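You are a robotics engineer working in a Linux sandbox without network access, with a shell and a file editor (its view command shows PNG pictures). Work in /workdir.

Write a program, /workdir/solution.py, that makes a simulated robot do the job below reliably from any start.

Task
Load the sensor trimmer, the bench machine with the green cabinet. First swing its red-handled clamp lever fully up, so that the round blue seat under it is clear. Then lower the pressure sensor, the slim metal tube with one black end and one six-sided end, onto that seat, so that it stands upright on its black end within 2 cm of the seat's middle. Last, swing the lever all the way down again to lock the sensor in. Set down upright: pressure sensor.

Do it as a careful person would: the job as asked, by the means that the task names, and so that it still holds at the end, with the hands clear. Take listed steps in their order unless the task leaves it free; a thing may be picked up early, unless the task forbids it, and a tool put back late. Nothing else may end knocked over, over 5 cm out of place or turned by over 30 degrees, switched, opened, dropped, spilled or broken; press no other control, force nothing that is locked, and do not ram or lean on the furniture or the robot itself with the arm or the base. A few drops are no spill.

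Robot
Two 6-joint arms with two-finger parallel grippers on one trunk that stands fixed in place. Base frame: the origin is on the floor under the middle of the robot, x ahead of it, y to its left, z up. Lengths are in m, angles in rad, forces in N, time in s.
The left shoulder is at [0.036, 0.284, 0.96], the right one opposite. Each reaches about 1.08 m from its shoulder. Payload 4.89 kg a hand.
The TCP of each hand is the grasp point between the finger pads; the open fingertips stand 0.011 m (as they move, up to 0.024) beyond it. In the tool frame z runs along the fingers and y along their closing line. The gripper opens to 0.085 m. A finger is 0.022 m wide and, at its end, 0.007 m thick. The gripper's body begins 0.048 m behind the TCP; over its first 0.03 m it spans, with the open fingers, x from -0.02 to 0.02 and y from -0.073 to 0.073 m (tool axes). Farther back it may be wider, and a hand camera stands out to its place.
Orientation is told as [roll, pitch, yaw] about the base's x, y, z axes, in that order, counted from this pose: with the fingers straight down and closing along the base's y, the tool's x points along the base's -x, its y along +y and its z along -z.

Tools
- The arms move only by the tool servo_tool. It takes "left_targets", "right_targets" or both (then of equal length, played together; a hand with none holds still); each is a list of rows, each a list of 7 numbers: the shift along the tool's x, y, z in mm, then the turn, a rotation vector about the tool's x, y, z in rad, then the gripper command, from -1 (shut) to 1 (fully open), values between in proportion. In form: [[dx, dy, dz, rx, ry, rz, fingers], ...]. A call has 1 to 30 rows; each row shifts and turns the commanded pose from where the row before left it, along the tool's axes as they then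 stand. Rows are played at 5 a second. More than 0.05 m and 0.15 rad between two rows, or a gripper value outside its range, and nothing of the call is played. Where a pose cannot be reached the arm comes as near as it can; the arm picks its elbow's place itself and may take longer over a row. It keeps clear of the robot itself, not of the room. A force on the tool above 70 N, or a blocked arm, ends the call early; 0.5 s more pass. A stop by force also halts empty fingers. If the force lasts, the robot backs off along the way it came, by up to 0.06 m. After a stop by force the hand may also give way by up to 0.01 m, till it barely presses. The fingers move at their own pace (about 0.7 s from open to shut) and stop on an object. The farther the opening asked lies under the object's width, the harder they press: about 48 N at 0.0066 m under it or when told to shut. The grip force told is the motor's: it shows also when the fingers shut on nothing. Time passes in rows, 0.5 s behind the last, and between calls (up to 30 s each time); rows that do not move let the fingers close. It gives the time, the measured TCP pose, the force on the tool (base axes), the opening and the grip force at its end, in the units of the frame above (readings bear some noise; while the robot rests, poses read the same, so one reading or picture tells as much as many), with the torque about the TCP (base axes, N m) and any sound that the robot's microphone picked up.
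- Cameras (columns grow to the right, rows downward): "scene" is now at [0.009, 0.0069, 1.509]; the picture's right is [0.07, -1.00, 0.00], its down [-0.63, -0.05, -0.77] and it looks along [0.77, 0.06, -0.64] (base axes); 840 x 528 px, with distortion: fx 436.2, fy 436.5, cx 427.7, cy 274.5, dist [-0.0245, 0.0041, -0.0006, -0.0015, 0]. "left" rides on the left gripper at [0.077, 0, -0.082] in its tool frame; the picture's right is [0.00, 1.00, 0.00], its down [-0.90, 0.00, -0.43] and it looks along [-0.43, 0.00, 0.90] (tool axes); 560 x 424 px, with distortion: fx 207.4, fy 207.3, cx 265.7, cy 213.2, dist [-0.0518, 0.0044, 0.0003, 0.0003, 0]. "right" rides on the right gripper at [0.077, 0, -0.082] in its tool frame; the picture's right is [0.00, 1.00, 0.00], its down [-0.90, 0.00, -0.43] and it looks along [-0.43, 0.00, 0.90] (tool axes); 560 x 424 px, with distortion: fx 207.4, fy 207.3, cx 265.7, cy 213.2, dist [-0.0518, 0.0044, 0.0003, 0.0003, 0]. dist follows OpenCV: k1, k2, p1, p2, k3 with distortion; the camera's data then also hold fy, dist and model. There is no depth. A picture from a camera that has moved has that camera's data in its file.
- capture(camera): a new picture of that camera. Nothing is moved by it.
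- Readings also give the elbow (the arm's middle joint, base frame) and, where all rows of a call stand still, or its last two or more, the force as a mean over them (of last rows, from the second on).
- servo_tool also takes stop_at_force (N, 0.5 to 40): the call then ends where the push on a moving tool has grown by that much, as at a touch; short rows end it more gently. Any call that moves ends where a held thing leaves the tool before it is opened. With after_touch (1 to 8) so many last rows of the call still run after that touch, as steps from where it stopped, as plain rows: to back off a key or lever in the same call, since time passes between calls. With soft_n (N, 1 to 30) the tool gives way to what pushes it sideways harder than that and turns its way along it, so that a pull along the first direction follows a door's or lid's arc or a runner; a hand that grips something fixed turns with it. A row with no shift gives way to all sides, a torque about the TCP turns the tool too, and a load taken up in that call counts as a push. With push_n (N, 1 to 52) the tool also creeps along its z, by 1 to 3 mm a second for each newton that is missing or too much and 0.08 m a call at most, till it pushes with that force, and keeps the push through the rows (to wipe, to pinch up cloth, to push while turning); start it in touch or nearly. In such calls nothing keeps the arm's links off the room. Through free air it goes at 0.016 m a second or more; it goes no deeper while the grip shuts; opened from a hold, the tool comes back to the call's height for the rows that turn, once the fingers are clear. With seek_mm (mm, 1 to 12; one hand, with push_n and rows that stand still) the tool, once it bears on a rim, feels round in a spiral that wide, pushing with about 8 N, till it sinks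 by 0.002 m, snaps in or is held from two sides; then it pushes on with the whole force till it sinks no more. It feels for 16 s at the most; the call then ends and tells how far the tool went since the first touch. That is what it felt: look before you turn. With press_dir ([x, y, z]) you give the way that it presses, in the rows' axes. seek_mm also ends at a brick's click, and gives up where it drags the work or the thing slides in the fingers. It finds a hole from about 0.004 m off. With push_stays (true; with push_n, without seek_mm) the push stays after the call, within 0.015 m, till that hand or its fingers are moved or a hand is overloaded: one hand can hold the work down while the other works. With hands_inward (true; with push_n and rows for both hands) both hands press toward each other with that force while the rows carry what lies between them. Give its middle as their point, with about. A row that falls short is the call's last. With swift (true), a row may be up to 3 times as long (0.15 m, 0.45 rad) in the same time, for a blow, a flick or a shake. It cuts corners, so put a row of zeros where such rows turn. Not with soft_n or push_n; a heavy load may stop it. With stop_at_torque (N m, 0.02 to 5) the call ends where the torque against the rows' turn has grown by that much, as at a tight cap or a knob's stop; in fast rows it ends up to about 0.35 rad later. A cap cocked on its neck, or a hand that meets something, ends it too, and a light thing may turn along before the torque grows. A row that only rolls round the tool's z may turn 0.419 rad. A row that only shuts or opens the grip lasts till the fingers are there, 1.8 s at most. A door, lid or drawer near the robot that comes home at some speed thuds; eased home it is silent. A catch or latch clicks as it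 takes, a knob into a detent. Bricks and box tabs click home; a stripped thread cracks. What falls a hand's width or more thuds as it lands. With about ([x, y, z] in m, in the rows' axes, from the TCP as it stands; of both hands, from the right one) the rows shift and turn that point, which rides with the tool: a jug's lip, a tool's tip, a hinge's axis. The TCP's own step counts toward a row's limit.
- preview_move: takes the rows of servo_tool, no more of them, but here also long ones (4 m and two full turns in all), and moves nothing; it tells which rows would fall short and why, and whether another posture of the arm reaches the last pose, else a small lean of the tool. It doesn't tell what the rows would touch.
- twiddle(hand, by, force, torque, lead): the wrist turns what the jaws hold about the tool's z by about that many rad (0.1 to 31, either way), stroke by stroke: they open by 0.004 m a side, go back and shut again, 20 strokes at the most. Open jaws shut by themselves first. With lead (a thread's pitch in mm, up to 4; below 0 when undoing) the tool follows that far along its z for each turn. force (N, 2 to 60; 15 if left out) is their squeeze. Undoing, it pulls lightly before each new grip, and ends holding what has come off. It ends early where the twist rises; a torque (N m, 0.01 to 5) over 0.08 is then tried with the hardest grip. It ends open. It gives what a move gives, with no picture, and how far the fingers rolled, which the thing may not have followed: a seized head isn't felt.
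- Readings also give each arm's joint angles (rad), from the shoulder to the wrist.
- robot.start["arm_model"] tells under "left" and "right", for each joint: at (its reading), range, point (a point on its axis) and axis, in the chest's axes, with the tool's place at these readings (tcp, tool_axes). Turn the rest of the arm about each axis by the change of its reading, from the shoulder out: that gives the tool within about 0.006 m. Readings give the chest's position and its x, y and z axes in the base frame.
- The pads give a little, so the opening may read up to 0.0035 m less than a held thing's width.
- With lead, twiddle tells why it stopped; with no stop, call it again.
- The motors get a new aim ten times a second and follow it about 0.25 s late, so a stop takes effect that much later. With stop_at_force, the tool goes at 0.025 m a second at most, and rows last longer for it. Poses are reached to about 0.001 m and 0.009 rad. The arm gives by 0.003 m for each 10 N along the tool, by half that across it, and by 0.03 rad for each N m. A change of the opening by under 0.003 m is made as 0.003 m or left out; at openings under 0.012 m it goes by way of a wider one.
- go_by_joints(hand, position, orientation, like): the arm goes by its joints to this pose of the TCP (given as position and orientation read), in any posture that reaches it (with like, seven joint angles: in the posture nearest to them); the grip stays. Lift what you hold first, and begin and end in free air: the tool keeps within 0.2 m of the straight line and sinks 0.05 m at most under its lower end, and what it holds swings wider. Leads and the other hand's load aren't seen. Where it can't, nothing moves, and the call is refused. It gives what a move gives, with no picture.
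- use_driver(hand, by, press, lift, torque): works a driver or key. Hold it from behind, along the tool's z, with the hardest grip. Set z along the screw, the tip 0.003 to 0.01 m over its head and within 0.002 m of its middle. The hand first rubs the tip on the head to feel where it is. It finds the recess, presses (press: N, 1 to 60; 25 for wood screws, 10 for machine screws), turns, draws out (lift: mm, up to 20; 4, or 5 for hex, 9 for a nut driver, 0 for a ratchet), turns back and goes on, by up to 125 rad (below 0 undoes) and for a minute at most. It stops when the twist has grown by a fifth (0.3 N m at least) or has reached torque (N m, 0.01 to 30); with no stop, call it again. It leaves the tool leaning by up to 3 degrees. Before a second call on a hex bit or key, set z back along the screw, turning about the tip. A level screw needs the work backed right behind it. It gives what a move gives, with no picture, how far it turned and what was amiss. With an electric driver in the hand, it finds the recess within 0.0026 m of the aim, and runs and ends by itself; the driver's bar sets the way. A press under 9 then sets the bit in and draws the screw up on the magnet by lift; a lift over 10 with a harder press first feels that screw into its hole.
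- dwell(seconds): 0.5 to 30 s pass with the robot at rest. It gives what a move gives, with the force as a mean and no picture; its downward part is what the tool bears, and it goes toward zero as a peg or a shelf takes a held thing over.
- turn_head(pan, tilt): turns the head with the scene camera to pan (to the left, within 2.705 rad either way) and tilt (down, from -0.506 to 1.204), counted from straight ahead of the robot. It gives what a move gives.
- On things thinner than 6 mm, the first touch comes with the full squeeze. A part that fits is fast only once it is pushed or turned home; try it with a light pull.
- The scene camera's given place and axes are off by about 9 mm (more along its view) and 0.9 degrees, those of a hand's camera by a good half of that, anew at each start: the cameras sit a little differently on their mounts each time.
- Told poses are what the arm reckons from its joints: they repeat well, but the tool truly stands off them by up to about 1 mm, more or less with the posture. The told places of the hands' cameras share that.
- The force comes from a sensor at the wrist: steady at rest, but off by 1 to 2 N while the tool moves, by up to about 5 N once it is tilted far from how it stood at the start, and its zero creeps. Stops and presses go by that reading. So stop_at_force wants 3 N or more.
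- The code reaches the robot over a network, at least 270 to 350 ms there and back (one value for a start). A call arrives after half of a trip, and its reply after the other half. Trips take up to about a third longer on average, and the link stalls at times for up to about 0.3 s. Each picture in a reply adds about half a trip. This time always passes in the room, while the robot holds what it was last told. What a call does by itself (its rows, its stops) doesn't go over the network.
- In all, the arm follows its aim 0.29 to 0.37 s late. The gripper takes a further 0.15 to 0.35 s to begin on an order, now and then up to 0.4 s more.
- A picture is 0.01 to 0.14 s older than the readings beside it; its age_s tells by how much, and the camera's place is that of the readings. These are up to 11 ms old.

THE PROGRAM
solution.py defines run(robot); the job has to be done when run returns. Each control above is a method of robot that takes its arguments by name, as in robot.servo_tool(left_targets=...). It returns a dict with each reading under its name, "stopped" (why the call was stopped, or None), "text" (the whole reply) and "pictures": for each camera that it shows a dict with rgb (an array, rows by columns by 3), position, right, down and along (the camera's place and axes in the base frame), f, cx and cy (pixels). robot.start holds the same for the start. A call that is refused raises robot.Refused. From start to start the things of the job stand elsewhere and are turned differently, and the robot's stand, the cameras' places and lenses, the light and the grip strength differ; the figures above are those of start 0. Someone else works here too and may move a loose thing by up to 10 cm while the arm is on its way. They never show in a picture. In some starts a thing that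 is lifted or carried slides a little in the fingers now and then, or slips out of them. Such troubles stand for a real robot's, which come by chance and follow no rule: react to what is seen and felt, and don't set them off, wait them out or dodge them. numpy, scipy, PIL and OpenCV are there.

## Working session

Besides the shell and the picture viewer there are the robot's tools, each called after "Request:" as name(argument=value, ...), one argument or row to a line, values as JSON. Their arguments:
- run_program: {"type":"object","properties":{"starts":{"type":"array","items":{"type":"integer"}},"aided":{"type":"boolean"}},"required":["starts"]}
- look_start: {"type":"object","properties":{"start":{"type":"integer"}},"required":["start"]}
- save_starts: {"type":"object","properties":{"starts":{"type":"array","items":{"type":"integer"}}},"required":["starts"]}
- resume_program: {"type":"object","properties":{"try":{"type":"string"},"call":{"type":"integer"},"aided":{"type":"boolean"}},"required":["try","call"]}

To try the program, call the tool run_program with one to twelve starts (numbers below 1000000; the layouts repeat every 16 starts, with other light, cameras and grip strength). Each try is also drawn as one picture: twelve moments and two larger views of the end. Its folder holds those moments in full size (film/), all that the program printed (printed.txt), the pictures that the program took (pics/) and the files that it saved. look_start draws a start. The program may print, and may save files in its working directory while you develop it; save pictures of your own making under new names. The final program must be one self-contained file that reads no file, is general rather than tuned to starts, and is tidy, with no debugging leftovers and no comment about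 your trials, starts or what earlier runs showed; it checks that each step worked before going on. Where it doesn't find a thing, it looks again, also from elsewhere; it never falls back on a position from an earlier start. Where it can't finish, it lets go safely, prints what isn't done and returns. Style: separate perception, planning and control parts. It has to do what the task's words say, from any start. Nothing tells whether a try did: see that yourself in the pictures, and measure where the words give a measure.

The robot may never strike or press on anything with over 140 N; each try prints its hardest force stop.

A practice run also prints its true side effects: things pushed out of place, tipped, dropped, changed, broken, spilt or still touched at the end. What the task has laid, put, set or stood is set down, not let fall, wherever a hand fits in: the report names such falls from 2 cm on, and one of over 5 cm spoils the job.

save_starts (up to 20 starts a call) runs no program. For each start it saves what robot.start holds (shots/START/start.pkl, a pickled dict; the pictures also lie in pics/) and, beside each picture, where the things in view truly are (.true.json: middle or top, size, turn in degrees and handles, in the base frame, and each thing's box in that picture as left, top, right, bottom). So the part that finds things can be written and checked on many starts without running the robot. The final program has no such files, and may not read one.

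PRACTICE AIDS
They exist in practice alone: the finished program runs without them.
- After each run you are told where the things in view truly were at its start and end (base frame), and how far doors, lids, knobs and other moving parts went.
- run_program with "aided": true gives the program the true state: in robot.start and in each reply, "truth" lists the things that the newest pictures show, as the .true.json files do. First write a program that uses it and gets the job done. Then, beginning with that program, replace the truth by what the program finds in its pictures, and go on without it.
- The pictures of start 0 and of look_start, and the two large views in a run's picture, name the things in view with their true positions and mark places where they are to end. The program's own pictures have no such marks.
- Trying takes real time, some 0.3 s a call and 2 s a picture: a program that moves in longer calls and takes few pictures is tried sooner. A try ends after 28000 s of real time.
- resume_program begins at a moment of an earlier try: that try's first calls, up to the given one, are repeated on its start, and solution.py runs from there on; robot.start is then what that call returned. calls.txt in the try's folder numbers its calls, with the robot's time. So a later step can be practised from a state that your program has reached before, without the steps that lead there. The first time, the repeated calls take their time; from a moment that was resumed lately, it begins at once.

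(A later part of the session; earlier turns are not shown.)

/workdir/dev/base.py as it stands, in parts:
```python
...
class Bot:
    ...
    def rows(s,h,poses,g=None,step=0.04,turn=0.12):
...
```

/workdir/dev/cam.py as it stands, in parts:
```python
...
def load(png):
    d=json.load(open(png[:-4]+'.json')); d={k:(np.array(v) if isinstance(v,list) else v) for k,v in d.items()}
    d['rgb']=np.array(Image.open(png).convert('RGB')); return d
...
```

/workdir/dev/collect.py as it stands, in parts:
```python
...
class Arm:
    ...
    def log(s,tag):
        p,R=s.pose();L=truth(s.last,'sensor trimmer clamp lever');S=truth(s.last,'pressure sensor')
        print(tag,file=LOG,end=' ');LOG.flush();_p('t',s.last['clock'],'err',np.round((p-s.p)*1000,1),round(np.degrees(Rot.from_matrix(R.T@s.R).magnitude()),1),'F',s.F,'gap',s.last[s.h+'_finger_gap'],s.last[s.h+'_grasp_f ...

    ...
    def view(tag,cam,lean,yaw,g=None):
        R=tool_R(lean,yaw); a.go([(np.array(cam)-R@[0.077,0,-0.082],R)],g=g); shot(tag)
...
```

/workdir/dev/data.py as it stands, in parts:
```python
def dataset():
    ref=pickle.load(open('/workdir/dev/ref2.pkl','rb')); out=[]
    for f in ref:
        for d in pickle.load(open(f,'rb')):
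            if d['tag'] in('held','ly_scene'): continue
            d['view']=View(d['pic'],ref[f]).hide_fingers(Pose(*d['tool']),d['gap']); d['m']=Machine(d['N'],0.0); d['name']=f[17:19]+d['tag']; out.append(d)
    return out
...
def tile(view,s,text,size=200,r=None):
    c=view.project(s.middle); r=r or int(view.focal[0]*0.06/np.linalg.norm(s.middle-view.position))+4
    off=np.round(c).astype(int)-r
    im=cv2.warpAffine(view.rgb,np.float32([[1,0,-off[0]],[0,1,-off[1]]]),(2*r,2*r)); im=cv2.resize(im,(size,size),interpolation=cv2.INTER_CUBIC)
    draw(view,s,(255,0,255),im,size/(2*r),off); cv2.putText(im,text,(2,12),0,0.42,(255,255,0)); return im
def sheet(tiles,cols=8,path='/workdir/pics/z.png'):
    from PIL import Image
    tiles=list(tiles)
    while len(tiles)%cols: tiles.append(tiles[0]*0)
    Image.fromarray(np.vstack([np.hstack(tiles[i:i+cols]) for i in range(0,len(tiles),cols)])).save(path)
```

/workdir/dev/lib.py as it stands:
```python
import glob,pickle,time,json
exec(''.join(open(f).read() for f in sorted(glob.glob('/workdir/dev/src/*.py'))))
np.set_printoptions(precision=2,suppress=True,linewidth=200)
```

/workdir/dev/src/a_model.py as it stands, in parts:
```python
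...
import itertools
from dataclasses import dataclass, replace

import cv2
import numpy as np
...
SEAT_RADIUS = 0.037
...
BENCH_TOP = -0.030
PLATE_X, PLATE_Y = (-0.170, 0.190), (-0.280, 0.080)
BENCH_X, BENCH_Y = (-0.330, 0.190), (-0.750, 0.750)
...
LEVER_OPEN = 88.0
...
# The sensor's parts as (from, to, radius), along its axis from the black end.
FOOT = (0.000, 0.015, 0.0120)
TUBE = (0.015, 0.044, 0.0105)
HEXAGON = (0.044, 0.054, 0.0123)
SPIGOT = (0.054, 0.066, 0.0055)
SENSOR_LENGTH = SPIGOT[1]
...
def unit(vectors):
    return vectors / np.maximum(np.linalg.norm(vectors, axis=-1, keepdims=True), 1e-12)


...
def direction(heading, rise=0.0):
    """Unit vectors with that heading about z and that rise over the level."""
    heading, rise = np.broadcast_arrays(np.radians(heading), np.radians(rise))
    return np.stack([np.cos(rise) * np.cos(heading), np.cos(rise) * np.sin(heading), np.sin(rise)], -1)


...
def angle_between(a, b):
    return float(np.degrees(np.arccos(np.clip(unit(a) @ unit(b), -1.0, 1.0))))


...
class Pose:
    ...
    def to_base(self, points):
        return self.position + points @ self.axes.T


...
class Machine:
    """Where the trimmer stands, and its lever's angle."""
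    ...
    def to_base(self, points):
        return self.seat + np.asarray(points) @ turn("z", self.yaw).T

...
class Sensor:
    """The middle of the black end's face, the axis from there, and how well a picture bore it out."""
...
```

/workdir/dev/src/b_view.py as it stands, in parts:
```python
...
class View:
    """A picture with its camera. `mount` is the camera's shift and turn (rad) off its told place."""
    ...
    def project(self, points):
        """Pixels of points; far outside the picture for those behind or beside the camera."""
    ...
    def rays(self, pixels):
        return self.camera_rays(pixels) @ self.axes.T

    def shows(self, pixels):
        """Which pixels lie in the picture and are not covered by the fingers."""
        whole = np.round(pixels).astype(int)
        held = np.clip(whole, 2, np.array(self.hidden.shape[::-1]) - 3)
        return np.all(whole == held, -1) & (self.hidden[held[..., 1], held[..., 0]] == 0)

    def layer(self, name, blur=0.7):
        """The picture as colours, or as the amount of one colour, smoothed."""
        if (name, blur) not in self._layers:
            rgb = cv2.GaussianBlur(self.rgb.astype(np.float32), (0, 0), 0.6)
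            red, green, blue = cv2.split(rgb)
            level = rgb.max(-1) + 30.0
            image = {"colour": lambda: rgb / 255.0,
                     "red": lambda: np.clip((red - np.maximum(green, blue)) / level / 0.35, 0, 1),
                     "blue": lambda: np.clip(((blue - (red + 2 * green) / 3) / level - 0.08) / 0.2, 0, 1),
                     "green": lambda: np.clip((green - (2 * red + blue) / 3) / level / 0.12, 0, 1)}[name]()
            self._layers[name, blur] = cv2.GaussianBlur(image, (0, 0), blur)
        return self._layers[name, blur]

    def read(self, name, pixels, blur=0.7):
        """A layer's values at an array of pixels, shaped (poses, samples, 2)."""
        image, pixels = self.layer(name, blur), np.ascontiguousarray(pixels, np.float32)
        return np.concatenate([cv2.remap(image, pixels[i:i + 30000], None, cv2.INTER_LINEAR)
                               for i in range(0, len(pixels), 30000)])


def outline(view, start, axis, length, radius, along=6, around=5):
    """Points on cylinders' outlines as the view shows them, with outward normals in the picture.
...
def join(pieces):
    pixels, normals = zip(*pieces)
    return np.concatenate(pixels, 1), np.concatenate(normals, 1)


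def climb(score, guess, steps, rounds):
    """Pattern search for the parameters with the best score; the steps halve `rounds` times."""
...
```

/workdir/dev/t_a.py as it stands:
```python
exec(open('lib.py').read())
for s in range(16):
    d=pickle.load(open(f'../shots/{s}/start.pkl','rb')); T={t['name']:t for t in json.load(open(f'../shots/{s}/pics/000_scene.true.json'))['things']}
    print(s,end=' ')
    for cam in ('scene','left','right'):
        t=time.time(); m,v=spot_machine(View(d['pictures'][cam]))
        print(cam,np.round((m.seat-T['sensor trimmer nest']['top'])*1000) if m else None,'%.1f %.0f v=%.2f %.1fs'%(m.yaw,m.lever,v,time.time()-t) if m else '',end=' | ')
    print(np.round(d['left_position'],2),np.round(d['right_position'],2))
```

```bash
cd /workdir/dev; cat > src/d_machine.py <<'E'
def colour_edge(view, colour, edge, reach):
    """How clearly an outline has the colour just inside and not just outside (-1 to 1)."""
    pixels, normals = edge
    inner = view.read(colour, pixels - reach * normals, 0.6 * reach)
    outer = view.read(colour, pixels + reach * normals, 0.6 * reach)
    return np.mean((inner - outer) * view.shows(pixels), 1)


def plate_outline(view, seats, yaws):
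    """Points on the plate's front and side outlines, with outward normals in the picture."""
    (near, far), (right, left) = PLATE_X, PLATE_Y
    share = np.linspace(0.05, 0.95, 10)[:, None]
    ends = np.array([[[near, left], [far, left]], [[near, right], [near, left]], [[far, right], [near, right]]])
    flat = np.concatenate([start + share * (end - start) for start, end in ends])
    runs = np.repeat(unit(ends[:, 1] - ends[:, 0]), len(share), 0)
    plane = np.stack([direction(yaws), direction(yaws + 90.0)], 1)
    points, runs = seats[:, None] + flat @ plane, runs @ plane
    face_seen = np.sum((view.position - points) * np.cross(UP, runs), -1, keepdims=True) > 0
    points = points + np.where(face_seen, BENCH_TOP, PLATE_TOP) * UP
    pixels = view.project(points)
    return pixels, unit(view.project(points + 1e-4 * runs) - pixels)[..., ::-1] * [1, -1]


def machine_scores(view, poses, reach):
    """Scores of the blue seat, the red handle and the plate, for rows of (x, y, z, yaw, lever angle)."""
    seats, yaws, levers = poses[:, :3], poses[:, 3], poses[:, 4]
    upright = np.tile(UP, (len(poses), 1))
    disc = outline(view, seats - 0.005 * UP, upright, 0.005, SEAT_RADIUS, around=16)
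    axis = direction(yaws + 180.0, levers)
    start = seats + PIVOT[0] * direction(yaws) + PIVOT[2] * UP + HANDLE_SPAN[0] * axis
    handle = outline(view, start, axis, HANDLE_SPAN[1] - HANDLE_SPAN[0], HANDLE_RADIUS, along=10, around=7)
    return np.stack([colour_edge(view, "blue", join([disc["start"], disc["end"]]), reach),
                     colour_edge(view, "red", join(handle.values()), reach),
                     -colour_edge(view, "green", plate_outline(view, seats, yaws), reach)], -1)


def fit_machine(views, guess, stages):
    """The trimmer's pose that best fits the views; stages are (reach in px, first steps)."""
    pose = np.r_[guess.seat, guess.yaw, guess.lever]
    for reach, steps in stages:
        def score(poses):
            return np.mean([machine_scores(view, poses, reach)[:, :2].mean(1) for view in views], 0)
        pose, value = climb(score, pose, steps, 4)
    return Machine(pose[:3], pose[3], pose[4]), value


def cabinet_green(view, machine):
    """How green the place is where this machine's cabinet would be."""
    y, z = np.meshgrid(np.linspace(-0.10, 0.05, 5), np.linspace(0.03, 0.15, 4))
    front = machine.to_base(np.stack([np.full(y.size, PLATE_X[1]), y.ravel(), z.ravel()], -1))
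    return float(view.read("green", view.project(front)[None]).mean())


def slide_machine(view, guess):
    """Fit to one picture, stepping across and along the line of sight."""
    sight = unit(guess.seat - view.position)
    side = unit(np.cross(sight, UP))
    frame = np.array([side, np.cross(sight, side), sight])

    def poses(rows):
        return np.c_[guess.seat + rows[:, :3] @ frame, guess.yaw + rows[:, 3], np.full(len(rows), guess.lever)]

    row = np.zeros(4)
    for reach, steps in ((3.0, [0.006, 0.006, 0.03, 3]), (1.5, [0.002, 0.002, 0.01, 1])):
        row, _ = climb(lambda rows: machine_scores(view, poses(rows), reach).mean(1), row, steps, 3)
    pose = poses(row[None])
    return Machine(pose[0, :3], *pose[0, 3:]), float(machine_scores(view, pose, 2.0).min())


def spot_machine(view):
    """The trimmer anywhere in one picture: blue disc, red handle, grey plate and green cabinet."""
    blue = cv2.morphologyEx((view.layer("blue") > 0.35).astype(np.uint8), cv2.MORPH_CLOSE, np.ones((5, 5)))
    _, _, stats, _ = cv2.connectedComponentsWithStats(blue)
    found = []
    for left, top, width, height, area in stats[1:]:
        distance = view.focal[0] * 2 * SEAT_RADIUS / max(width, height)
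        if area < 0.25 * width * height or not 0.2 < distance < 2.0:
            continue
        ray = view.rays([[left + (width - 1) / 2, top + (height - 1) / 2]])[0]
        poses = np.array([[*(view.position + ray * distance * scale), yaw, lever]
                          for scale in np.arange(0.6, 1.4, 0.025) for yaw in range(-60, 61, 3)
                          for lever in (0.0, LEVER_OPEN)])
        pose = poses[np.argmax(machine_scores(view, poses, 4.0).sum(1))]
        guess = Machine(pose[:3], *pose[3:])
        if cabinet_green(view, guess) > 0.5:
            found.append(slide_machine(view, guess))
    return max(found, key=lambda entry: entry[1], default=(None, 0.0))


E
python3 t_a.py
```

```text
0 scene [-525.  207.  434.] 45.2 0 v=0.07 1.3s | left None  | right None  | [0.52 0.2  1.2 ] [ 0.43 -0.2   1.24]
1 scene [  6. -16. -17.] 0.0 0 v=0.51 2.0s | left None  | right [  71. 1171. -351.] -2.0 0 v=0.00 1.2s | [0.44 0.17 1.24] [ 0.48 -0.28  1.25]
2 scene [16. -3. -8.] -0.5 0 v=0.51 1.7s | left [ 1.  6. -8.] 1.2 0 v=0.55 0.9s | right None  | [0.36 0.15 1.27] [ 0.46 -0.13  1.2 ]
3 scene [12. 22. -6.] 0.8 0 v=0.49 1.1s | left [ 12.   0. -14.] 1.5 0 v=0.35 1.1s | right [ 19.   6. -17.] -0.2 0 v=0.26 0.9s | [0.45 0.15 1.24] [ 0.43 -0.19  1.25]
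4 scene [-13.  -5.   3.] 0.0 0 v=0.44 0.9s | left [ 17.  -2. -20.] 1.8 0 v=0.59 1.1s | right [11.  8. -4.] 0.8 0 v=0.40 1.1s | [0.34 0.2  1.3 ] [ 0.37 -0.12  1.29]
5 scene [ 10.  -0. -14.] 0.5 0 v=0.55 1.7s | left [ 12.  -5. -15.] 1.0 0 v=0.54 1.0s | right [ 640.  -44. -630.] 1.2 0 v=0.00 1.3s | [0.36 0.14 1.32] [ 0.34 -0.18  1.33]
6 scene [31. 15. -4.] 0.8 0 v=0.59 3.4s | left None  | right None  | [0.38 0.08 1.24] [ 0.4  -0.25  1.29]
7 scene [8. 1. 3.] 0.5 0 v=0.64 1.7s | left [ 18.  -4. -13.] 0.0 0 v=0.28 0.7s | right None  | [0.52 0.2  1.2 ] [ 0.44 -0.17  1.24]
8 scene [ 17.  -3. -29.] 0.5 0 v=0.54 1.6s | left [ 8. -8. -2.] 1.5 0 v=0.54 0.7s | right None  | [0.45 0.15 1.24] [ 0.49 -0.28  1.25]
9 scene [39. 10. -5.] 1.0 0 v=0.64 1.5s | left None  | right None  | [0.35 0.17 1.3 ] [ 0.38 -0.09  1.27]
10 scene [  4.  -6. -13.] 0.2 0 v=0.60 2.6s | left [ 8.  1. -8.] 1.2 0 v=0.58 1.6s | right [11. -1. -8.] 1.0 0 v=0.55 0.7s | [0.42 0.21 1.28] [ 0.35 -0.17  1.3 ]
11 scene [-1.  3. -5.] 1.0 0 v=0.50 2.4s | left [ 6. -2. -5.] 1.8 0 v=0.51 1.0s | right [ 18.   3. -30.] 1.5 0 v=0.42 0.9s | [0.35 0.17 1.29] [ 0.35 -0.17  1.31]
12 scene [  9.  16. -21.] 1.2 0 v=0.53 1.2s | left None  | right [ 14.   6. -13.] 0.2 0 v=0.58 0.7s | [0.44 0.18 1.23] [ 0.36 -0.15  1.32]
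13 scene [19. 12. -9.] 0.8 0 v=0.60 2.7s | left [ 1. -6. -4.] 1.2 0 v=0.45 0.7s | right None  | [0.37 0.12 1.25] [ 0.5  -0.26  1.23]
14 scene [ 24.   5. -13.] 1.0 0 v=0.66 1.7s | left [ 13.  -1. -14.] 0.8 0 v=0.63 0.7s | right None  | [0.45 0.16 1.23] [ 0.35 -0.17  1.29]
15 scene [ 13.   2. -17.] 0.0 0 v=0.45 1.5s | left [ 19.  -9. -19.] 0.5 0 v=0.50 0.7s | right [15.  4. -9.] 0.2 0 v=0.62 0.8s | [0.36 0.15 1.27] [ 0.37 -0.13  1.3 ]
```

```bash
cd /workdir/dev; cat > t_b.py <<'E'
exec(open('lib.py').read()); exec(open('data.py').read())
T=[]
for s,cam in ((0,'scene'),(6,'right'),(12,'left'),(9,'right')):
    d=pickle.load(open(f'../shots/{s}/start.pkl','rb')); Tr={t['name']:t for t in json.load(open(f'../shots/{s}/pics/000_scene.true.json'))['things']}
    v=View(d['pictures'][cam]); c=v.project(np.array(Tr['sensor trimmer nest']['top'])).astype(int)
    print(slide_machine(v,Machine(np.array(Tr['sensor trimmer nest']['top']),0.)))
    for im in (v.rgb,np.dstack([v.layer('red'),v.layer('green'),v.layer('blue')])*255):
        T.append(cv2.resize(cv2.warpAffine(im.astype(np.uint8),np.float32([[1,0,70-c[0]],[0,1,100-c[1]]]),(180,180)),(360,360),interpolation=cv2.INTER_CUBIC))
sheet(T,4)
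E
python3 t_b.py
```

```text
(Machine(seat=array([ 0.86, -0.03,  0.83]), yaw=np.float64(1.0), lever=np.float64(0.0)), 0.5361989736557007)
(Machine(seat=array([ 0.9 , -0.02,  0.84]), yaw=np.float64(0.75), lever=np.float64(0.0)), 0.5843945145606995)
(Machine(seat=array([0.85, 0.06, 0.83]), yaw=np.float64(1.5), lever=np.float64(0.0)), 0.3936017155647278)
(Machine(seat=array([0.85, 0.07, 0.84]), yaw=np.float64(0.25), lever=np.float64(0.0)), 0.46999886631965637)
```

View /workdir/pics/z.png

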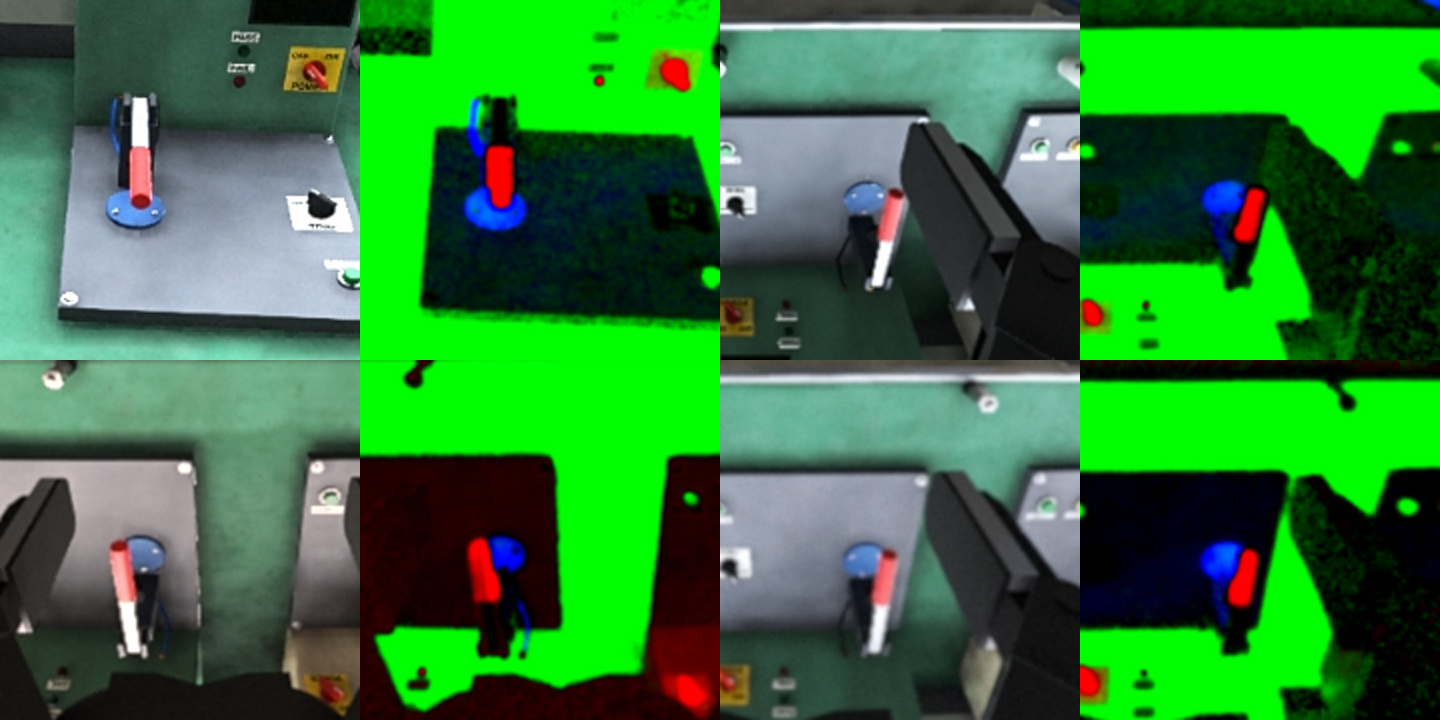

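```bash
cd /workdir/dev; python3 - <<'E'
s=open('src/b_view.py').read()
old=s[s.index('    def layer(self'):s.index('    def read(self')]
new='''    @cached_property
    def balanced(self):
        """The picture, lightly smoothed, with its colour cast taken out."""
        rgb = cv2.GaussianBlur(self.rgb.astype(np.float32), (0, 0), 0.6)
        some = rgb[::4, ::4].reshape(-1, 3)
        greys = some[(np.ptp(some, axis=1) < 0.25 * some.max(1)) & (some.min(1) > 50) & (some.max(1) < 240)]
        cast = np.median(greys / greys.mean(1, keepdims=True), 0) if len(greys) > 100 else np.ones(3)
        return (rgb / cast).astype(np.float32)

    def layer(self, name, blur=0.7):
        """The picture as colours, as brightness, or as the amount of one colour, smoothed."""
        if (name, blur) not in self._layers:
            rgb = self.balanced
            red, green, blue = cv2.split(rgb)
            level = cv2.max(cv2.max(red, green), blue) + 30.0
            image = {"colour": lambda: rgb / 255.0,
                     "brightness": lambda: (red + green + blue) / 765.0 + 0.04,
                     "red": lambda: np.clip((red - np.maximum(green, blue)) / level / 0.35, 0, 1),
                     "blue": lambda: np.clip(((blue - (red + 2 * green) / 3) / level - 0.06) / 0.2, 0, 1),
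                     "green": lambda: np.clip((green - (2 * red + blue) / 3) / level / 0.12, 0, 1)}[name]()
            self._layers[name, blur] = cv2.GaussianBlur(image, (0, 0), blur)
        return self._layers[name, blur]

'''
open('src/b_view.py','w').write(s.replace(old,new))
s=open('src/a_model.py').read()
s=s.replace("from dataclasses import dataclass, replace\n","from dataclasses import dataclass, replace\nfrom functools import cached_property\n")
s=s.replace('''FOOT = (0.000, 0.015, 0.0120)
TUBE = (0.015, 0.044, 0.0105)
HEXAGON = (0.044, 0.054, 0.0123)
SPIGOT = (0.054, 0.066, 0.0055)''','''FOOT = (0.000, 0.018, 0.0120)
TUBE = (0.018, 0.048, 0.0108)
HEXAGON = (0.048, 0.056, 0.0123)
SPIGOT = (0.056, 0.066, 0.0055)''')
open('src/a_model.py','w').write(s)
s=open('src/d_machine.py').read()
old=s[s.index('def spot_machine'):]
new='''def blue_blobs(view):
    """Middles (px) and distances of the blue patches that could be the seat."""
    blobs = []
    for threshold in (0.7, 0.35):
        mask = cv2.morphologyEx((view.layer("blue") > threshold).astype(np.uint8), cv2.MORPH_CLOSE, np.ones((5, 5)))
        for left, top, width, height, area in cv2.connectedComponentsWithStats(mask)[2][1:]:
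            middle = np.array([left + (width - 1) / 2, top + (height - 1) / 2])
            distance = view.focal[0] * 2 * SEAT_RADIUS / max(width, height)
            known = any(np.linalg.norm(middle - other) < 2.0 for other, _ in blobs)
            if area > 0.25 * width * height and 0.2 < distance < 2.0 and not known:
                blobs.append((middle, distance))
    return blobs


def spot_machine(view):
    """The trimmer anywhere in one picture: blue disc, red handle, grey plate and green cabinet."""
    found = []
    for middle, distance in blue_blobs(view):
        ray = view.rays([middle])[0]
        poses = np.array([[*(view.position + ray * distance * scale), yaw, lever]
                          for scale in np.arange(0.6, 1.4, 0.025) for yaw in range(-60, 61, 4)
                          for lever in (0.0, LEVER_OPEN)])
        pose = poses[np.argmax(machine_scores(view, poses, 4.0).sum(1))]
        guess = Machine(pose[:3], *pose[3:])
        if cabinet_green(view, guess) > 0.5:
            found.append(slide_machine(view, guess))
    return max(found, key=lambda entry: entry[1], default=(None, 0.0))


'''
open('src/d_machine.py','w').write(s.replace(old,new))
E
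python3 t_a.py
```

```text
0 scene [ 17.   8. -19.] 1.0 0 v=0.37 1.2s | left [ -157. -1654. -1426.] -90.2 0 v=-0.00 1.0s | right [ 16.  -5. -15.] -0.5 0 v=0.55 0.6s | [0.52 0.2  1.2 ] [ 0.43 -0.2   1.24]
1 scene [  6. -16. -17.] 0.0 0 v=0.54 2.0s | left None  | right None  | [0.44 0.17 1.24] [ 0.48 -0.28  1.25]
2 scene [16. -3. -8.] -0.5 0 v=0.50 1.2s | left [  8.   4. -14.] 1.0 0 v=0.53 0.9s | right [ 9.  1. -7.] -0.2 0 v=0.55 0.5s | [0.36 0.15 1.27] [ 0.46 -0.13  1.2 ]
3 scene [13. 22. -6.] 0.8 0 v=0.51 0.9s | left [ 10.   1. -12.] 1.5 0 v=0.48 1.1s | right [ 20.   5. -18.] -0.2 0 v=0.25 0.7s | [0.45 0.15 1.24] [ 0.43 -0.19  1.25]
4 scene [-11.  -6.   2.] -0.2 0 v=0.58 0.7s | left [ 17.  -1. -21.] 1.8 0 v=0.62 0.8s | right [14.  7. -8.] 0.2 0 v=0.50 0.6s | [0.34 0.2  1.3 ] [ 0.37 -0.12  1.29]
5 scene [ 10.   0. -14.] 0.5 0 v=0.55 1.1s | left [ 12.  -5. -15.] 1.0 0 v=0.48 0.8s | right [ 16.  19. -19.] 0.8 0 v=0.58 0.8s | [0.36 0.14 1.32] [ 0.34 -0.18  1.33]
6 scene [30. 15. -4.] 0.8 0 v=0.55 2.3s | left None  | right [  8.   9. -12.] 0.8 0 v=0.59 0.7s | [0.38 0.08 1.24] [ 0.4  -0.25  1.29]
7 scene [11.  2.  0.] 0.2 0 v=0.58 1.2s | left [ 15.  -2. -11.] 0.2 0 v=0.25 0.5s | right None  | [0.52 0.2  1.2 ] [ 0.44 -0.17  1.24]
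8 scene [ 18.  -3. -30.] 0.5 0 v=0.61 1.2s | left [ 8. -8. -3.] 1.8 0 v=0.51 0.8s | right None  | [0.45 0.15 1.24] [ 0.49 -0.28  1.25]
9 scene [43.  9. -8.] 1.2 0 v=0.51 0.9s | left [  6.   4. -17.] 1.5 0 v=0.43 0.8s | right [ 12.   8. -12.] 0.2 0 v=0.45 0.8s | [0.35 0.17 1.3 ] [ 0.38 -0.09  1.27]
10 scene [  4.  -6. -12.] 0.2 0 v=0.62 1.6s | left [ 9.  1. -8.] 1.2 0 v=0.59 1.0s | right [ 8. -2. -6.] 1.0 0 v=0.58 1.0s | [0.42 0.21 1.28] [ 0.35 -0.17  1.3 ]
11 scene [-1.  4. -5.] 1.0 0 v=0.49 1.8s | left [ 4. -1. -4.] 2.0 0 v=0.47 0.8s | right [ 17.   3. -29.] 1.8 0 v=0.42 0.8s | [0.35 0.17 1.29] [ 0.35 -0.17  1.31]
12 scene [  7.  15. -18.] 1.2 0 v=0.51 0.8s | left None  | right [ 13.   5. -11.] 0.2 0 v=0.61 0.7s | [0.44 0.18 1.23] [ 0.36 -0.15  1.32]
13 scene [ 25.  12. -13.] 1.0 0 v=0.57 2.3s | left [ 1. -6. -3.] 1.2 0 v=0.46 0.7s | right [  134. -1096. -1784.] -90.5 88 v=0.00 1.0s | [0.37 0.12 1.25] [ 0.5  -0.26  1.23]
14 scene [ 24.   5. -13.] 1.0 0 v=0.55 1.2s | left [ 14.  -2. -15.] 0.8 0 v=0.58 0.5s | right [ 17.   7. -16.] 0.0 0 v=0.58 0.7s | [0.45 0.16 1.23] [ 0.35 -0.17  1.29]
15 scene [ 16.   2. -20.] 0.0 0 v=0.59 1.3s | left [ 19.  -8. -19.] 0.5 0 v=0.49 0.6s | right [13.  3. -8.] 0.0 0 v=0.64 0.6s | [0.36 0.15 1.27] [ 0.37 -0.13  1.3 ]
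```

```bash
cd /workdir/dev; cat > t_b.py <<'E'
exec(open('lib.py').read()); exec(open('data.py').read())
DS=[d for d in dataset() if d['tag'] in('cal','up_far','ly_survey','plate_far')]
def sc(p):
    global PLATE_X,PLATE_Y
    PLATE_X=(p[0],0.19);PLATE_Y=(p[1],p[2])
    return np.mean([machine_scores(d['view'],np.r_[d['N'],0,0][None],1.5)[0,2] for d in DS])
for i,c in enumerate((-0.17,-0.28,0.08)):
    r=[]
    for dv in np.arange(-0.014,0.0141,0.002):
        p=[-0.17,-0.28,0.08];p[i]+=dv; r.append((round(p[i],3),round(float(sc(p)),2)))
    print([ (float(a),b) for a,b in r])
E
python3 t_b.py
```

```text
[(-0.184, 0.19), (-0.182, 0.19), (-0.18, 0.19), (-0.178, 0.19), (-0.176, 0.19), (-0.174, 0.19), (-0.172, 0.21), (-0.17, 0.25), (-0.168, 0.31), (-0.166, 0.33), (-0.164, 0.3), (-0.162, 0.27), (-0.16, 0.24), (-0.158, 0.22), (-0.156, 0.22)]
[(-0.294, 0.2), (-0.292, 0.2), (-0.29, 0.2), (-0.288, 0.2), (-0.286, 0.21), (-0.284, 0.21), (-0.282, 0.23), (-0.28, 0.25), (-0.278, 0.3), (-0.276, 0.36), (-0.274, 0.38), (-0.272, 0.35), (-0.27, 0.31), (-0.268, 0.27), (-0.266, 0.24)]
[(0.066, 0.11), (0.068, 0.11), (0.07, 0.12), (0.072, 0.12), (0.074, 0.13), (0.076, 0.15), (0.078, 0.2), (0.08, 0.25), (0.082, 0.28), (0.084, 0.26), (0.086, 0.19), (0.088, 0.14), (0.09, 0.11), (0.092, 0.1), (0.094, 0.1)]
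```

```bash
cd /workdir/dev; sed -i 's/PLATE_X, PLATE_Y = (-0.170, 0.190), (-0.280, 0.080)/PLATE_X, PLATE_Y = (-0.166, 0.190), (-0.274, 0.082)/' src/a_model.py
cat > t_b.py <<'E'
exec(open('lib.py').read()); exec(open('data.py').read())
ref=pickle.load(open('ref2.pkl','rb')); T=[]
for f in list(ref)[:10]:
    H=[d for d in pickle.load(open(f,'rb')) if d['tag']=='held']
    for d in (H[0],H[2]) if '14' not in f else H[:6]:
        v=View(d['pic'],ref[f]); c=v.project(d['tool'][0]).astype(int)
        im=v.rgb[c[1]-130:c[1]+70,c[0]-100:c[0]+100].copy(); cv2.putText(im,f[17:19]+' %.1f'%(d['gap']*1000),(2,12),0,0.45,(255,255,0)); T.append(im[::-1,::-1] if 0 else im)
sheet(T,8)
E
python3 t_b.py
```

```text
(no output)
```

View /workdir/pics/z.png

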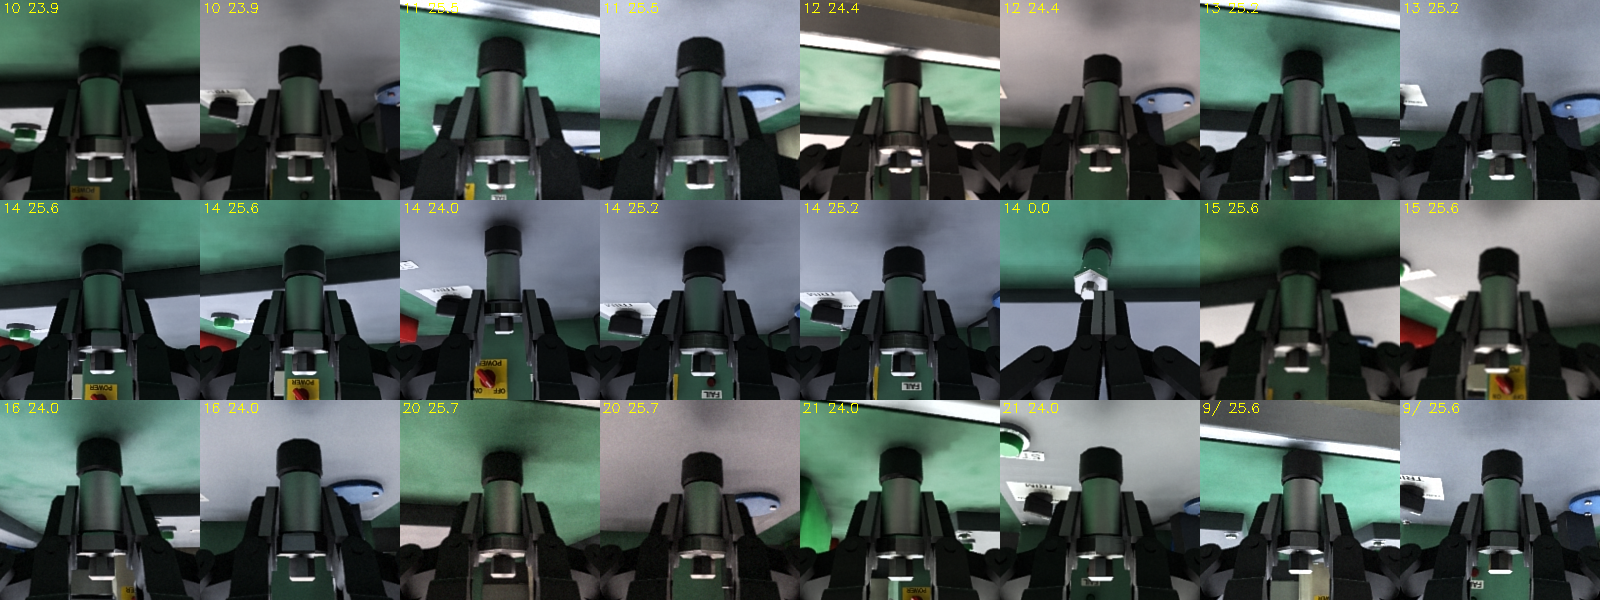

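```bash
cd /workdir/dev; cat > src/e_sensor.py <<'E'
class SensorSigns:
    """What a picture shows at many supposed poses of the sensor."""

    def __init__(self, view, feet, axes, reach):
        self.view, self.feet, self.axes, self.reach = view, feet, axes, reach
        self.blur = round(0.5 * reach, 1)
        self.side = unit(np.cross(axes, view.position - feet))
        self.toward = np.cross(self.side, axes)

    def pixels(self, levels, radius, angles):
        """Pixels of points along the axis and round it; the angle 0 faces the camera."""
        level, angle = (grid.reshape(-1, 1) for grid in np.meshgrid(levels, np.radians(angles)))
        radial = np.cos(angle) * self.toward[:, None] + np.sin(angle) * self.side[:, None]
        return self.view.project(self.feet[:, None] + level * self.axes[:, None] + radius * radial)

    def light(self, pixels):
        return np.log(self.view.read("brightness", pixels, self.blur))

    def colour(self, pixels):
        return self.view.read("colour", pixels, self.blur)

    def darker_inside(self, edge):
        pixels, normals = edge
        step = self.light(pixels + self.reach * normals) - self.light(pixels - self.reach * normals)
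        return np.mean(np.tanh(step / 0.7) * self.view.shows(pixels), 1)

    def differs(self, edge):
        pixels, normals = edge
        step = contrast(self.colour(pixels + self.reach * normals), self.colour(pixels - self.reach * normals))
        return np.mean(step * self.view.shows(pixels), 1)

    def edges(self):
        """How clearly each stretch of the outline shows."""
        foot, tube, hexagon, spigot = (
            outline(self.view, self.feet + low * self.axes, self.axes, high - low, radius, along=count)
            for (low, high, radius), count in ((FOOT, 4), (TUBE, 5), (HEXAGON, 2), (SPIGOT, 2)))
        collar = self.pixels([TUBE[0]], TUBE[2], [-45, -22, 0, 22, 45])
        upward = unit(self.pixels([TUBE[1]], TUBE[2], [-45, -22, 0, 22, 45]) - collar)
        return np.stack([self.darker_inside(foot["left"]), self.darker_inside(foot["right"]),
                         self.differs(tube["left"]), self.differs(tube["right"]),
                         self.darker_inside(foot["start"]), self.darker_inside((collar, upward)),
                         self.differs(join([hexagon["left"], hexagon["right"]])),
                         self.differs(join([spigot["left"], spigot["right"], spigot["end"]]))], -1)

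    def cues(self):
        """The outline's signs and those of the faces and of the ground round them, each within -1 to 1."""
        edges = self.edges()
        foot = self.colour(self.pixels([0.005, 0.012], FOOT[2], [-35, 0, 35]))
        tube = self.colour(self.pixels([0.025, 0.033, 0.041], TUBE[2], [-35, 0, 35]))
        head = self.colour(np.concatenate([self.pixels([HEXAGON[1]], 0.009, [-90, -45, 0, 45, 90]),
                                           self.pixels([SPIGOT[1] - 0.001], 0.002, [-90, 0, 90])], 1))
        flanks = [self.colour(self.pixels([0.010, 0.025, 0.040], 0.019, [angle])) for angle in (-90, 90)]
        ground = np.median(np.concatenate(flanks, 1), 1, keepdims=True)
        below = self.colour(self.pixels([-0.010], FOOT[2], [-35, 0, 35]))
        beyond = self.colour(self.pixels([0.070], 0.018, [-90, -135, 180, 135, 90]))

        def brighter(a, b):
            return np.tanh(np.log((a + 0.04) / (b + 0.04)))

        def grey(colours):
            return 1 - np.tanh(np.mean(np.ptp(colours, axis=-1) / (colours.max(-1) + 0.1), 1) / 0.25)

        foot_level, ground_level = foot.mean(-1).max(1), ground.mean((1, 2))
        streaks = tube.reshape(len(tube), 3, 3, 3)
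        return np.c_[edges[:, :2].min(1), edges[:, :2].max(1), edges[:, 2:4].min(1), edges[:, 2:4].max(1),
                     edges[:, 4:],
                     brighter(ground_level, foot_level), brighter(tube.mean((1, 2)), foot_level),
                     brighter(head.mean((1, 2)), ground_level), brighter(head.mean((1, 2)), tube.mean((1, 2))),
                     grey(foot), grey(head), contrast(streaks[:, :, 1:], streaks[:, :, :-1]).mean((1, 2)),
                     contrast(*flanks).mean(1), contrast(below, ground).mean(1), contrast(beyond, ground).mean(1)]


def contrast(a, b):
    """How unlike two colours are (0 to 1)."""
    return np.tanh(np.linalg.norm(a - b, axis=-1) / (np.maximum(a.max(-1), b.max(-1)) + 0.1) / 0.4)


def resting(machine, rows, lying):
    """Feet and axes for rows of (x, y, heading), where x and y are the middle of the black part."""
    axes = direction(rows[:, 2], 0.0 if lying else 90.0)
    feet = np.c_[rows[:, :2], np.zeros(len(rows))] - axes * FOOT[1] / 2
    feet[:, 2] = machine.ground(feet + axes * SENSOR_LENGTH / 2) + (SENSOR_RADIUS if lying else 0.0)
    return feet, axes


def edge_reach(view, point):
    """How far (px) to either side of an outline to look, for a sensor at that point."""
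    size = view.focal[0] * SENSOR_RADIUS / np.linalg.norm(point - view.position)
    return 1.2 if size < 10 else 1.6 if size < 17 else 2.2


def rough_places(view, machine, lying, count):
    """Rows of (x, y, heading) where something black has something bright at the sensor's length."""
    grid = np.stack(np.meshgrid(np.arange(*BENCH_X, 0.003), np.arange(*BENCH_Y, 0.003), [0.0]), -1)[:, :, 0]
    places = machine.to_base(grid)
    places[..., 2] = machine.ground(places) + 0.011
    pixels = view.project(places)
    wanted = view.shows(pixels) & (np.linalg.norm(places - view.position, axis=-1) < SIGHT_RANGE)
    places = places[wanted]
    side = unit(np.cross(places - view.position, UP))[:, None]

    def light(points, blur=1.0):
        return np.log(view.read("brightness", view.project(points), blur))

    dark = light(places[:, None] + 0.006 * direction(np.arange(0, 360, 90))).mean(1)
    headings = np.arange(0.0, 360.0, 12.0) if lying else np.zeros(1)
    if lying:
        axes, side = direction(headings), direction(headings + 90.0)
        metal = sum(light(places[:, None] + along * axes) for along in (0.017, 0.030, 0.043)) / 3
        round_it = np.minimum(light(places[:, None] + 0.019 * side), light(places[:, None] - 0.019 * side))
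        round_it = np.minimum(round_it, light(places[:, None] - 0.017 * axes))
    else:
        metal = light(places[:, None] + 0.051 * UP, 2.0)
        round_it = np.minimum(light(places[:, None] + 0.019 * side), light(places[:, None] - 0.019 * side))
    values = np.tanh((metal - dark[:, None]) / 1.5) + np.tanh((round_it - dark[:, None]) / 0.7)
    field = np.full(wanted.shape, -9.0, np.float32)
    field[wanted] = values.max(1)
    peaks = np.flatnonzero((field == cv2.dilate(field, np.ones((7, 7))))[wanted])
    peaks = peaks[np.argsort(-values.max(1)[peaks])[:count]]
    return np.c_[places[peaks, :2], headings[values[peaks].argmax(1)]]


def fit_resting(view, machine, row, lying):
    """The sensor at rest near a row of (x, y, heading), with the odds that it really is there."""
    reach = edge_reach(view, resting(machine, row[None], lying)[0][0])
    for felt, step, rounds in ((1.8 * reach, 0.003, 1), (reach, 0.0015, 3)):
        row, _ = climb(lambda rows: SensorSigns(view, *resting(machine, rows, lying), felt).edges().sum(1),
                       row, [step, step, 2000 * step * lying], rounds)
    feet, axes = resting(machine, row[None], lying)
    return rated(view, Sensor(feet[0], axes[0]))


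def rated(view, sensor):
    """The sensor with the log odds that the view shows it at this pose."""
    cues = SensorSigns(view, sensor.foot[None], sensor.axis[None], edge_reach(view, sensor.foot)).cues()[0]
    weights = LYING_WEIGHTS if sensor.lying else STANDING_WEIGHTS
    return replace(sensor, score=float(cues @ weights[:-1] + weights[-1]))


def find_sensors(view, machine):
    """Possible poses of the sensor at rest, standing or lying, the likeliest first."""
    found = [fit_resting(view, machine, row, lying)
             for lying in (False, True) for row in rough_places(view, machine, lying, 10)]
    return sorted(found, key=lambda sensor: -sensor.score)


SIGHT_RANGE = 0.55
STANDING_WEIGHTS = np.r_[np.ones(8), np.zeros(11)]
LYING_WEIGHTS = np.r_[np.ones(8), np.zeros(11)]
E
cat > t_cand.py <<'E'
exec(open('lib.py').read()); exec(open('data.py').read())
DS=dataset(); out=[]; t=time.time()
for i,d in enumerate(DS):
    v=d['view']; S=d['sensor']; c=np.array(S['centre']); ly=S['tilt']>45
    vis=v.shows(v.project(c+np.array([[0,0,0],[0.02,0,0],[0,0.02,0],[-.02,0,0],[0,-.02,0],[0,0,0.03*(not ly)],[0,0,-0.03*(not ly)]]))).all() and np.linalg.norm(c-v.position)<0.5
    hit=None
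    for l in (False,True):
        for k,row in enumerate(rough_places(v,d['m'],l,12)):
            s=fit_resting(v,d['m'],row,l); e=np.linalg.norm(s.middle-c)
            lab=1 if (e<0.007 and l==ly) else 0 if (e>0.014 or l!=ly) else -1
            cu=SensorSigns(v,s.foot[None],s.axis[None],edge_reach(v,s.foot)).cues()[0]
            out.append(dict(i=i,name=d['name'],l=l,lab=lab,cu=cu,s=(s.foot,s.axis),vis=vis,k=k,err=s.middle-c))
            if lab==1 and hit is None: hit=k
    if vis and (hit is None or hit>2): print(i,d['name'],ly,hit,'%.2f'%np.linalg.norm(c-v.position),'%.0f'%angle_between(v.position-c,UP))
    v._layers.clear(); v.__dict__.pop('balanced',None)
print((time.time()-t)/len(DS),len(DS))
pickle.dump(out,open('cand.pkl','wb'))
E
python3 t_cand.py
```

```text
0 10cal False None 0.32 32
1 10cal False None 0.36 54
3 10cal False None 0.23 52
6 10up_near False 5 0.16 61
7 10up_at False 4 0.11 74
8 10plate_near False 9 0.18 58
10 10plate_near False 9 0.21 55
11 10plate_near False 6 0.16 61
12 10plate_at False 4 0.11 74
13 10ly_survey True 7 0.41 38
24 11plate_near False 8 0.17 57
26 11plate_near False 10 0.20 54
27 11plate_near False 5 0.15 60
28 11plate_at False 7 0.10 74
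29 11ly_survey True None 0.34 29
32 12cal False None 0.30 17
40 12plate_near False 8 0.20 58
42 12plate_near False None 0.22 54
43 12plate_near False 8 0.18 60
44 12plate_at False 7 0.13 71
45 12ly_survey True None 0.41 35
46 12ly_far True None 0.26 37
48 13cal False None 0.29 14
56 13plate_near False 7 0.18 56
58 13plate_near False 10 0.21 53
59 13plate_near False 8 0.17 59
60 13plate_at False 5 0.11 71
61 13ly_survey True None 0.39 33
63 13ly_near True None 0.20 14
64 14cal False 9 0.31 28
67 14cal False 9 0.22 49
70 14up_near False 6 0.17 61
71 14up_at False None 0.12 74
72 14plate_near False 8 0.20 54
74 14plate_near False 7 0.21 55
75 14plate_near False 5 0.17 61
76 14plate_at False 7 0.12 74
79 14ly_near False None 0.21 18
80 15cal False None 0.29 15
81 15cal False None 0.26 32
82 15cal False 3 0.26 31
83 15cal False None 0.19 39
84 15up_far False 4 0.28 33
85 15up_near False None 0.22 55
86 15up_near False None 0.17 60
87 15up_at False None 0.12 73
88 15plate_near False 9 0.19 58
90 15plate_near False 8 0.22 55
91 15plate_near False 9 0.17 60
92 15plate_at False 5 0.12 73
93 15ly_survey True 11 0.37 18
95 15ly_near True 11 0.20 12
96 16cal False None 0.34 38
104 16plate_near False 6 0.18 58
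106 16plate_near False 9 0.20 55
107 16plate_near False 6 0.16 61
108 16plate_at False 6 0.11 75
110 16ly_far True None 0.22 57
112 20cal False None 0.29 12
120 20plate_near False 8 0.19 57
122 20plate_near False 11 0.22 54
123 20plate_near False 7 0.17 59
124 20plate_at False 6 0.12 72
136 21plate_near False 8 0.18 58
138 21plate_near False 8 0.21 55
139 21plate_near False 11 0.17 60
140 21plate_at False 8 0.11 73
143 21ly_near True 3 0.22 17
152 9/plate_near False 9 0.19 57
154 9/plate_near False 8 0.22 54
155 9/plate_near False 6 0.17 60
156 9/plate_at False 5 0.12 72
1.4956439450383185 160<string>:560: RuntimeWarning: divide by zero encountered in log
<string>:572: RuntimeWarning: invalid value encountered in subtract
<string>:474: RuntimeWarning: divide by zero encountered in log
<string>:481: RuntimeWarning: invalid value encountered in subtract
```

```bash
cd /workdir/dev; sed -i 's/cv2.remap(image, pixels\[i:i + 30000\], None, cv2.INTER_LINEAR)/cv2.remap(image, pixels[i:i + 30000], None, cv2.INTER_LINEAR,\n                                         borderMode=cv2.BORDER_REPLICATE)/' src/b_view.py
cat > t_b.py <<'E'
exec(open('lib.py').read()); exec(open('data.py').read())
DS=dataset(); T=[]
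for i in (0,1,3,6,8,13,29,32,42,45,46,48,61,63,64,71,79,80,81,83,85,87,93,95,96,110,112,143,2,16,17,18):
    d=DS[i]; c=np.array(d['sensor']['centre']); v=d['view']; p=v.project(c); r=int(v.focal[0]*0.07/np.linalg.norm(c-v.position)); off=np.round(p).astype(int)-r
    im=cv2.resize(cv2.warpAffine(v.rgb,np.float32([[1,0,-off[0]],[0,1,-off[1]]]),(2*r,2*r)),(200,200),interpolation=cv2.INTER_CUBIC)[::-1,::-1].copy(); cv2.putText(im,'%d %s'%(i,d['name']),(2,12),0,0.42,(255,255,0)); T.append(im)
sheet(T,8)
E
python3 t_b.py
```

```text
(no output)
```

View /workdir/pics/z.png

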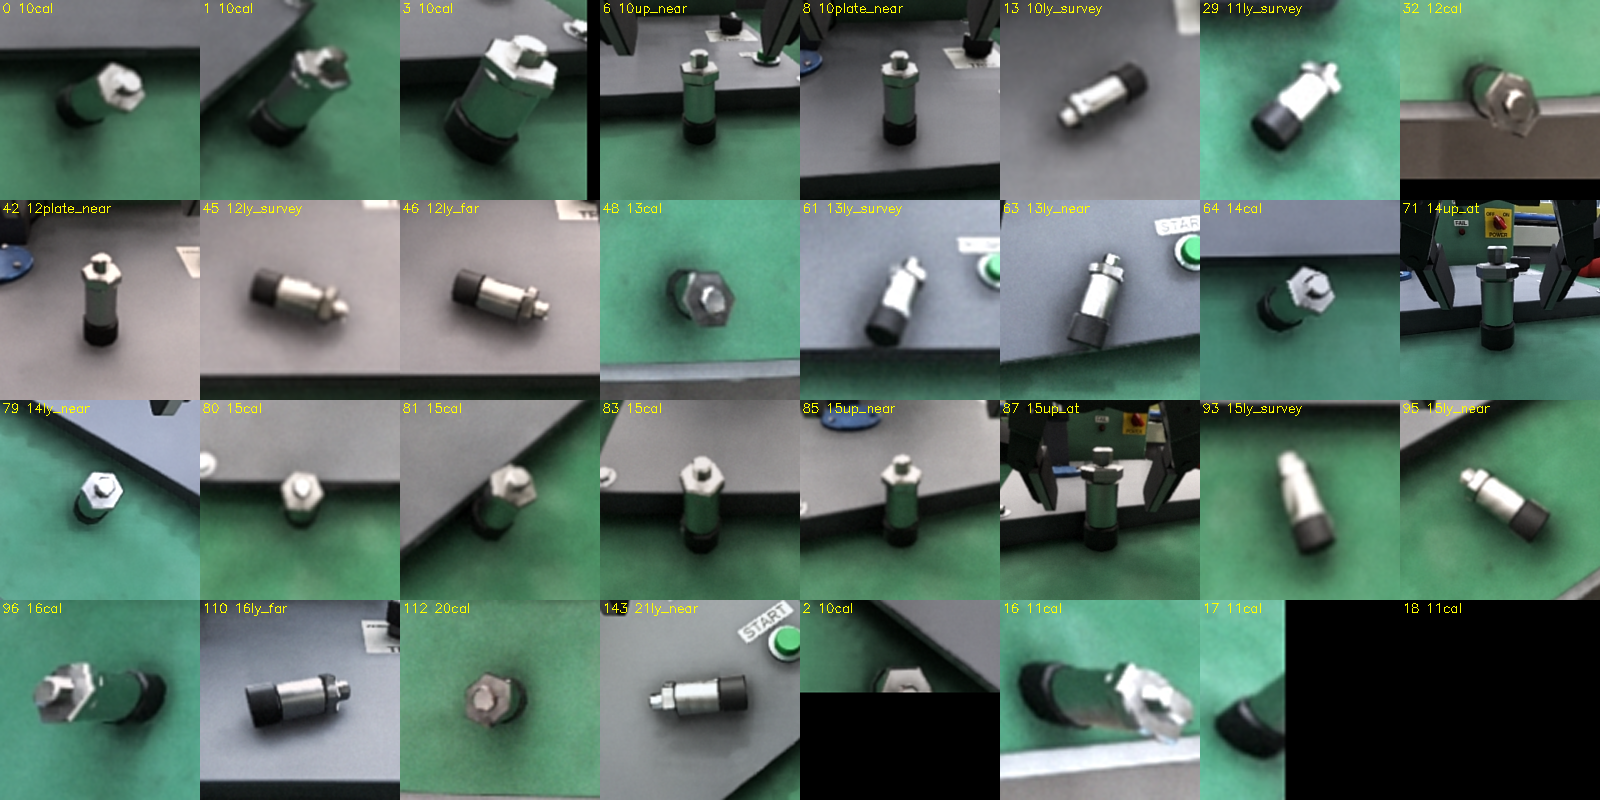

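```bash
cd /workdir/dev; cat > t_b.py <<'E'
exec(open('lib.py').read()); exec(open('data.py').read())
DS=dataset(); T=[]
for i,l in ((0,0),(8,0),(42,0),(45,1),(85,0),(110,1)):
    d=DS[i]; v=d['view']; im=v.rgb.copy(); c=np.array(d['sensor']['centre'])
    for k,row in enumerate(rough_places(v,d['m'],l,12)):
        f,a=resting(d['m'],row[None],l); p=v.project(f[0]).astype(int); q=v.project(f[0]+0.066*a[0]).astype(int)
        cv2.line(im,tuple(map(int,p)),tuple(map(int,q)),(255,0,255)); cv2.putText(im,str(k),tuple(map(int,p)),0,0.5,(255,255,0))
    T.append(im)
sheet(T,3)
E
python3 t_b.py
```

```text
(no output)
```

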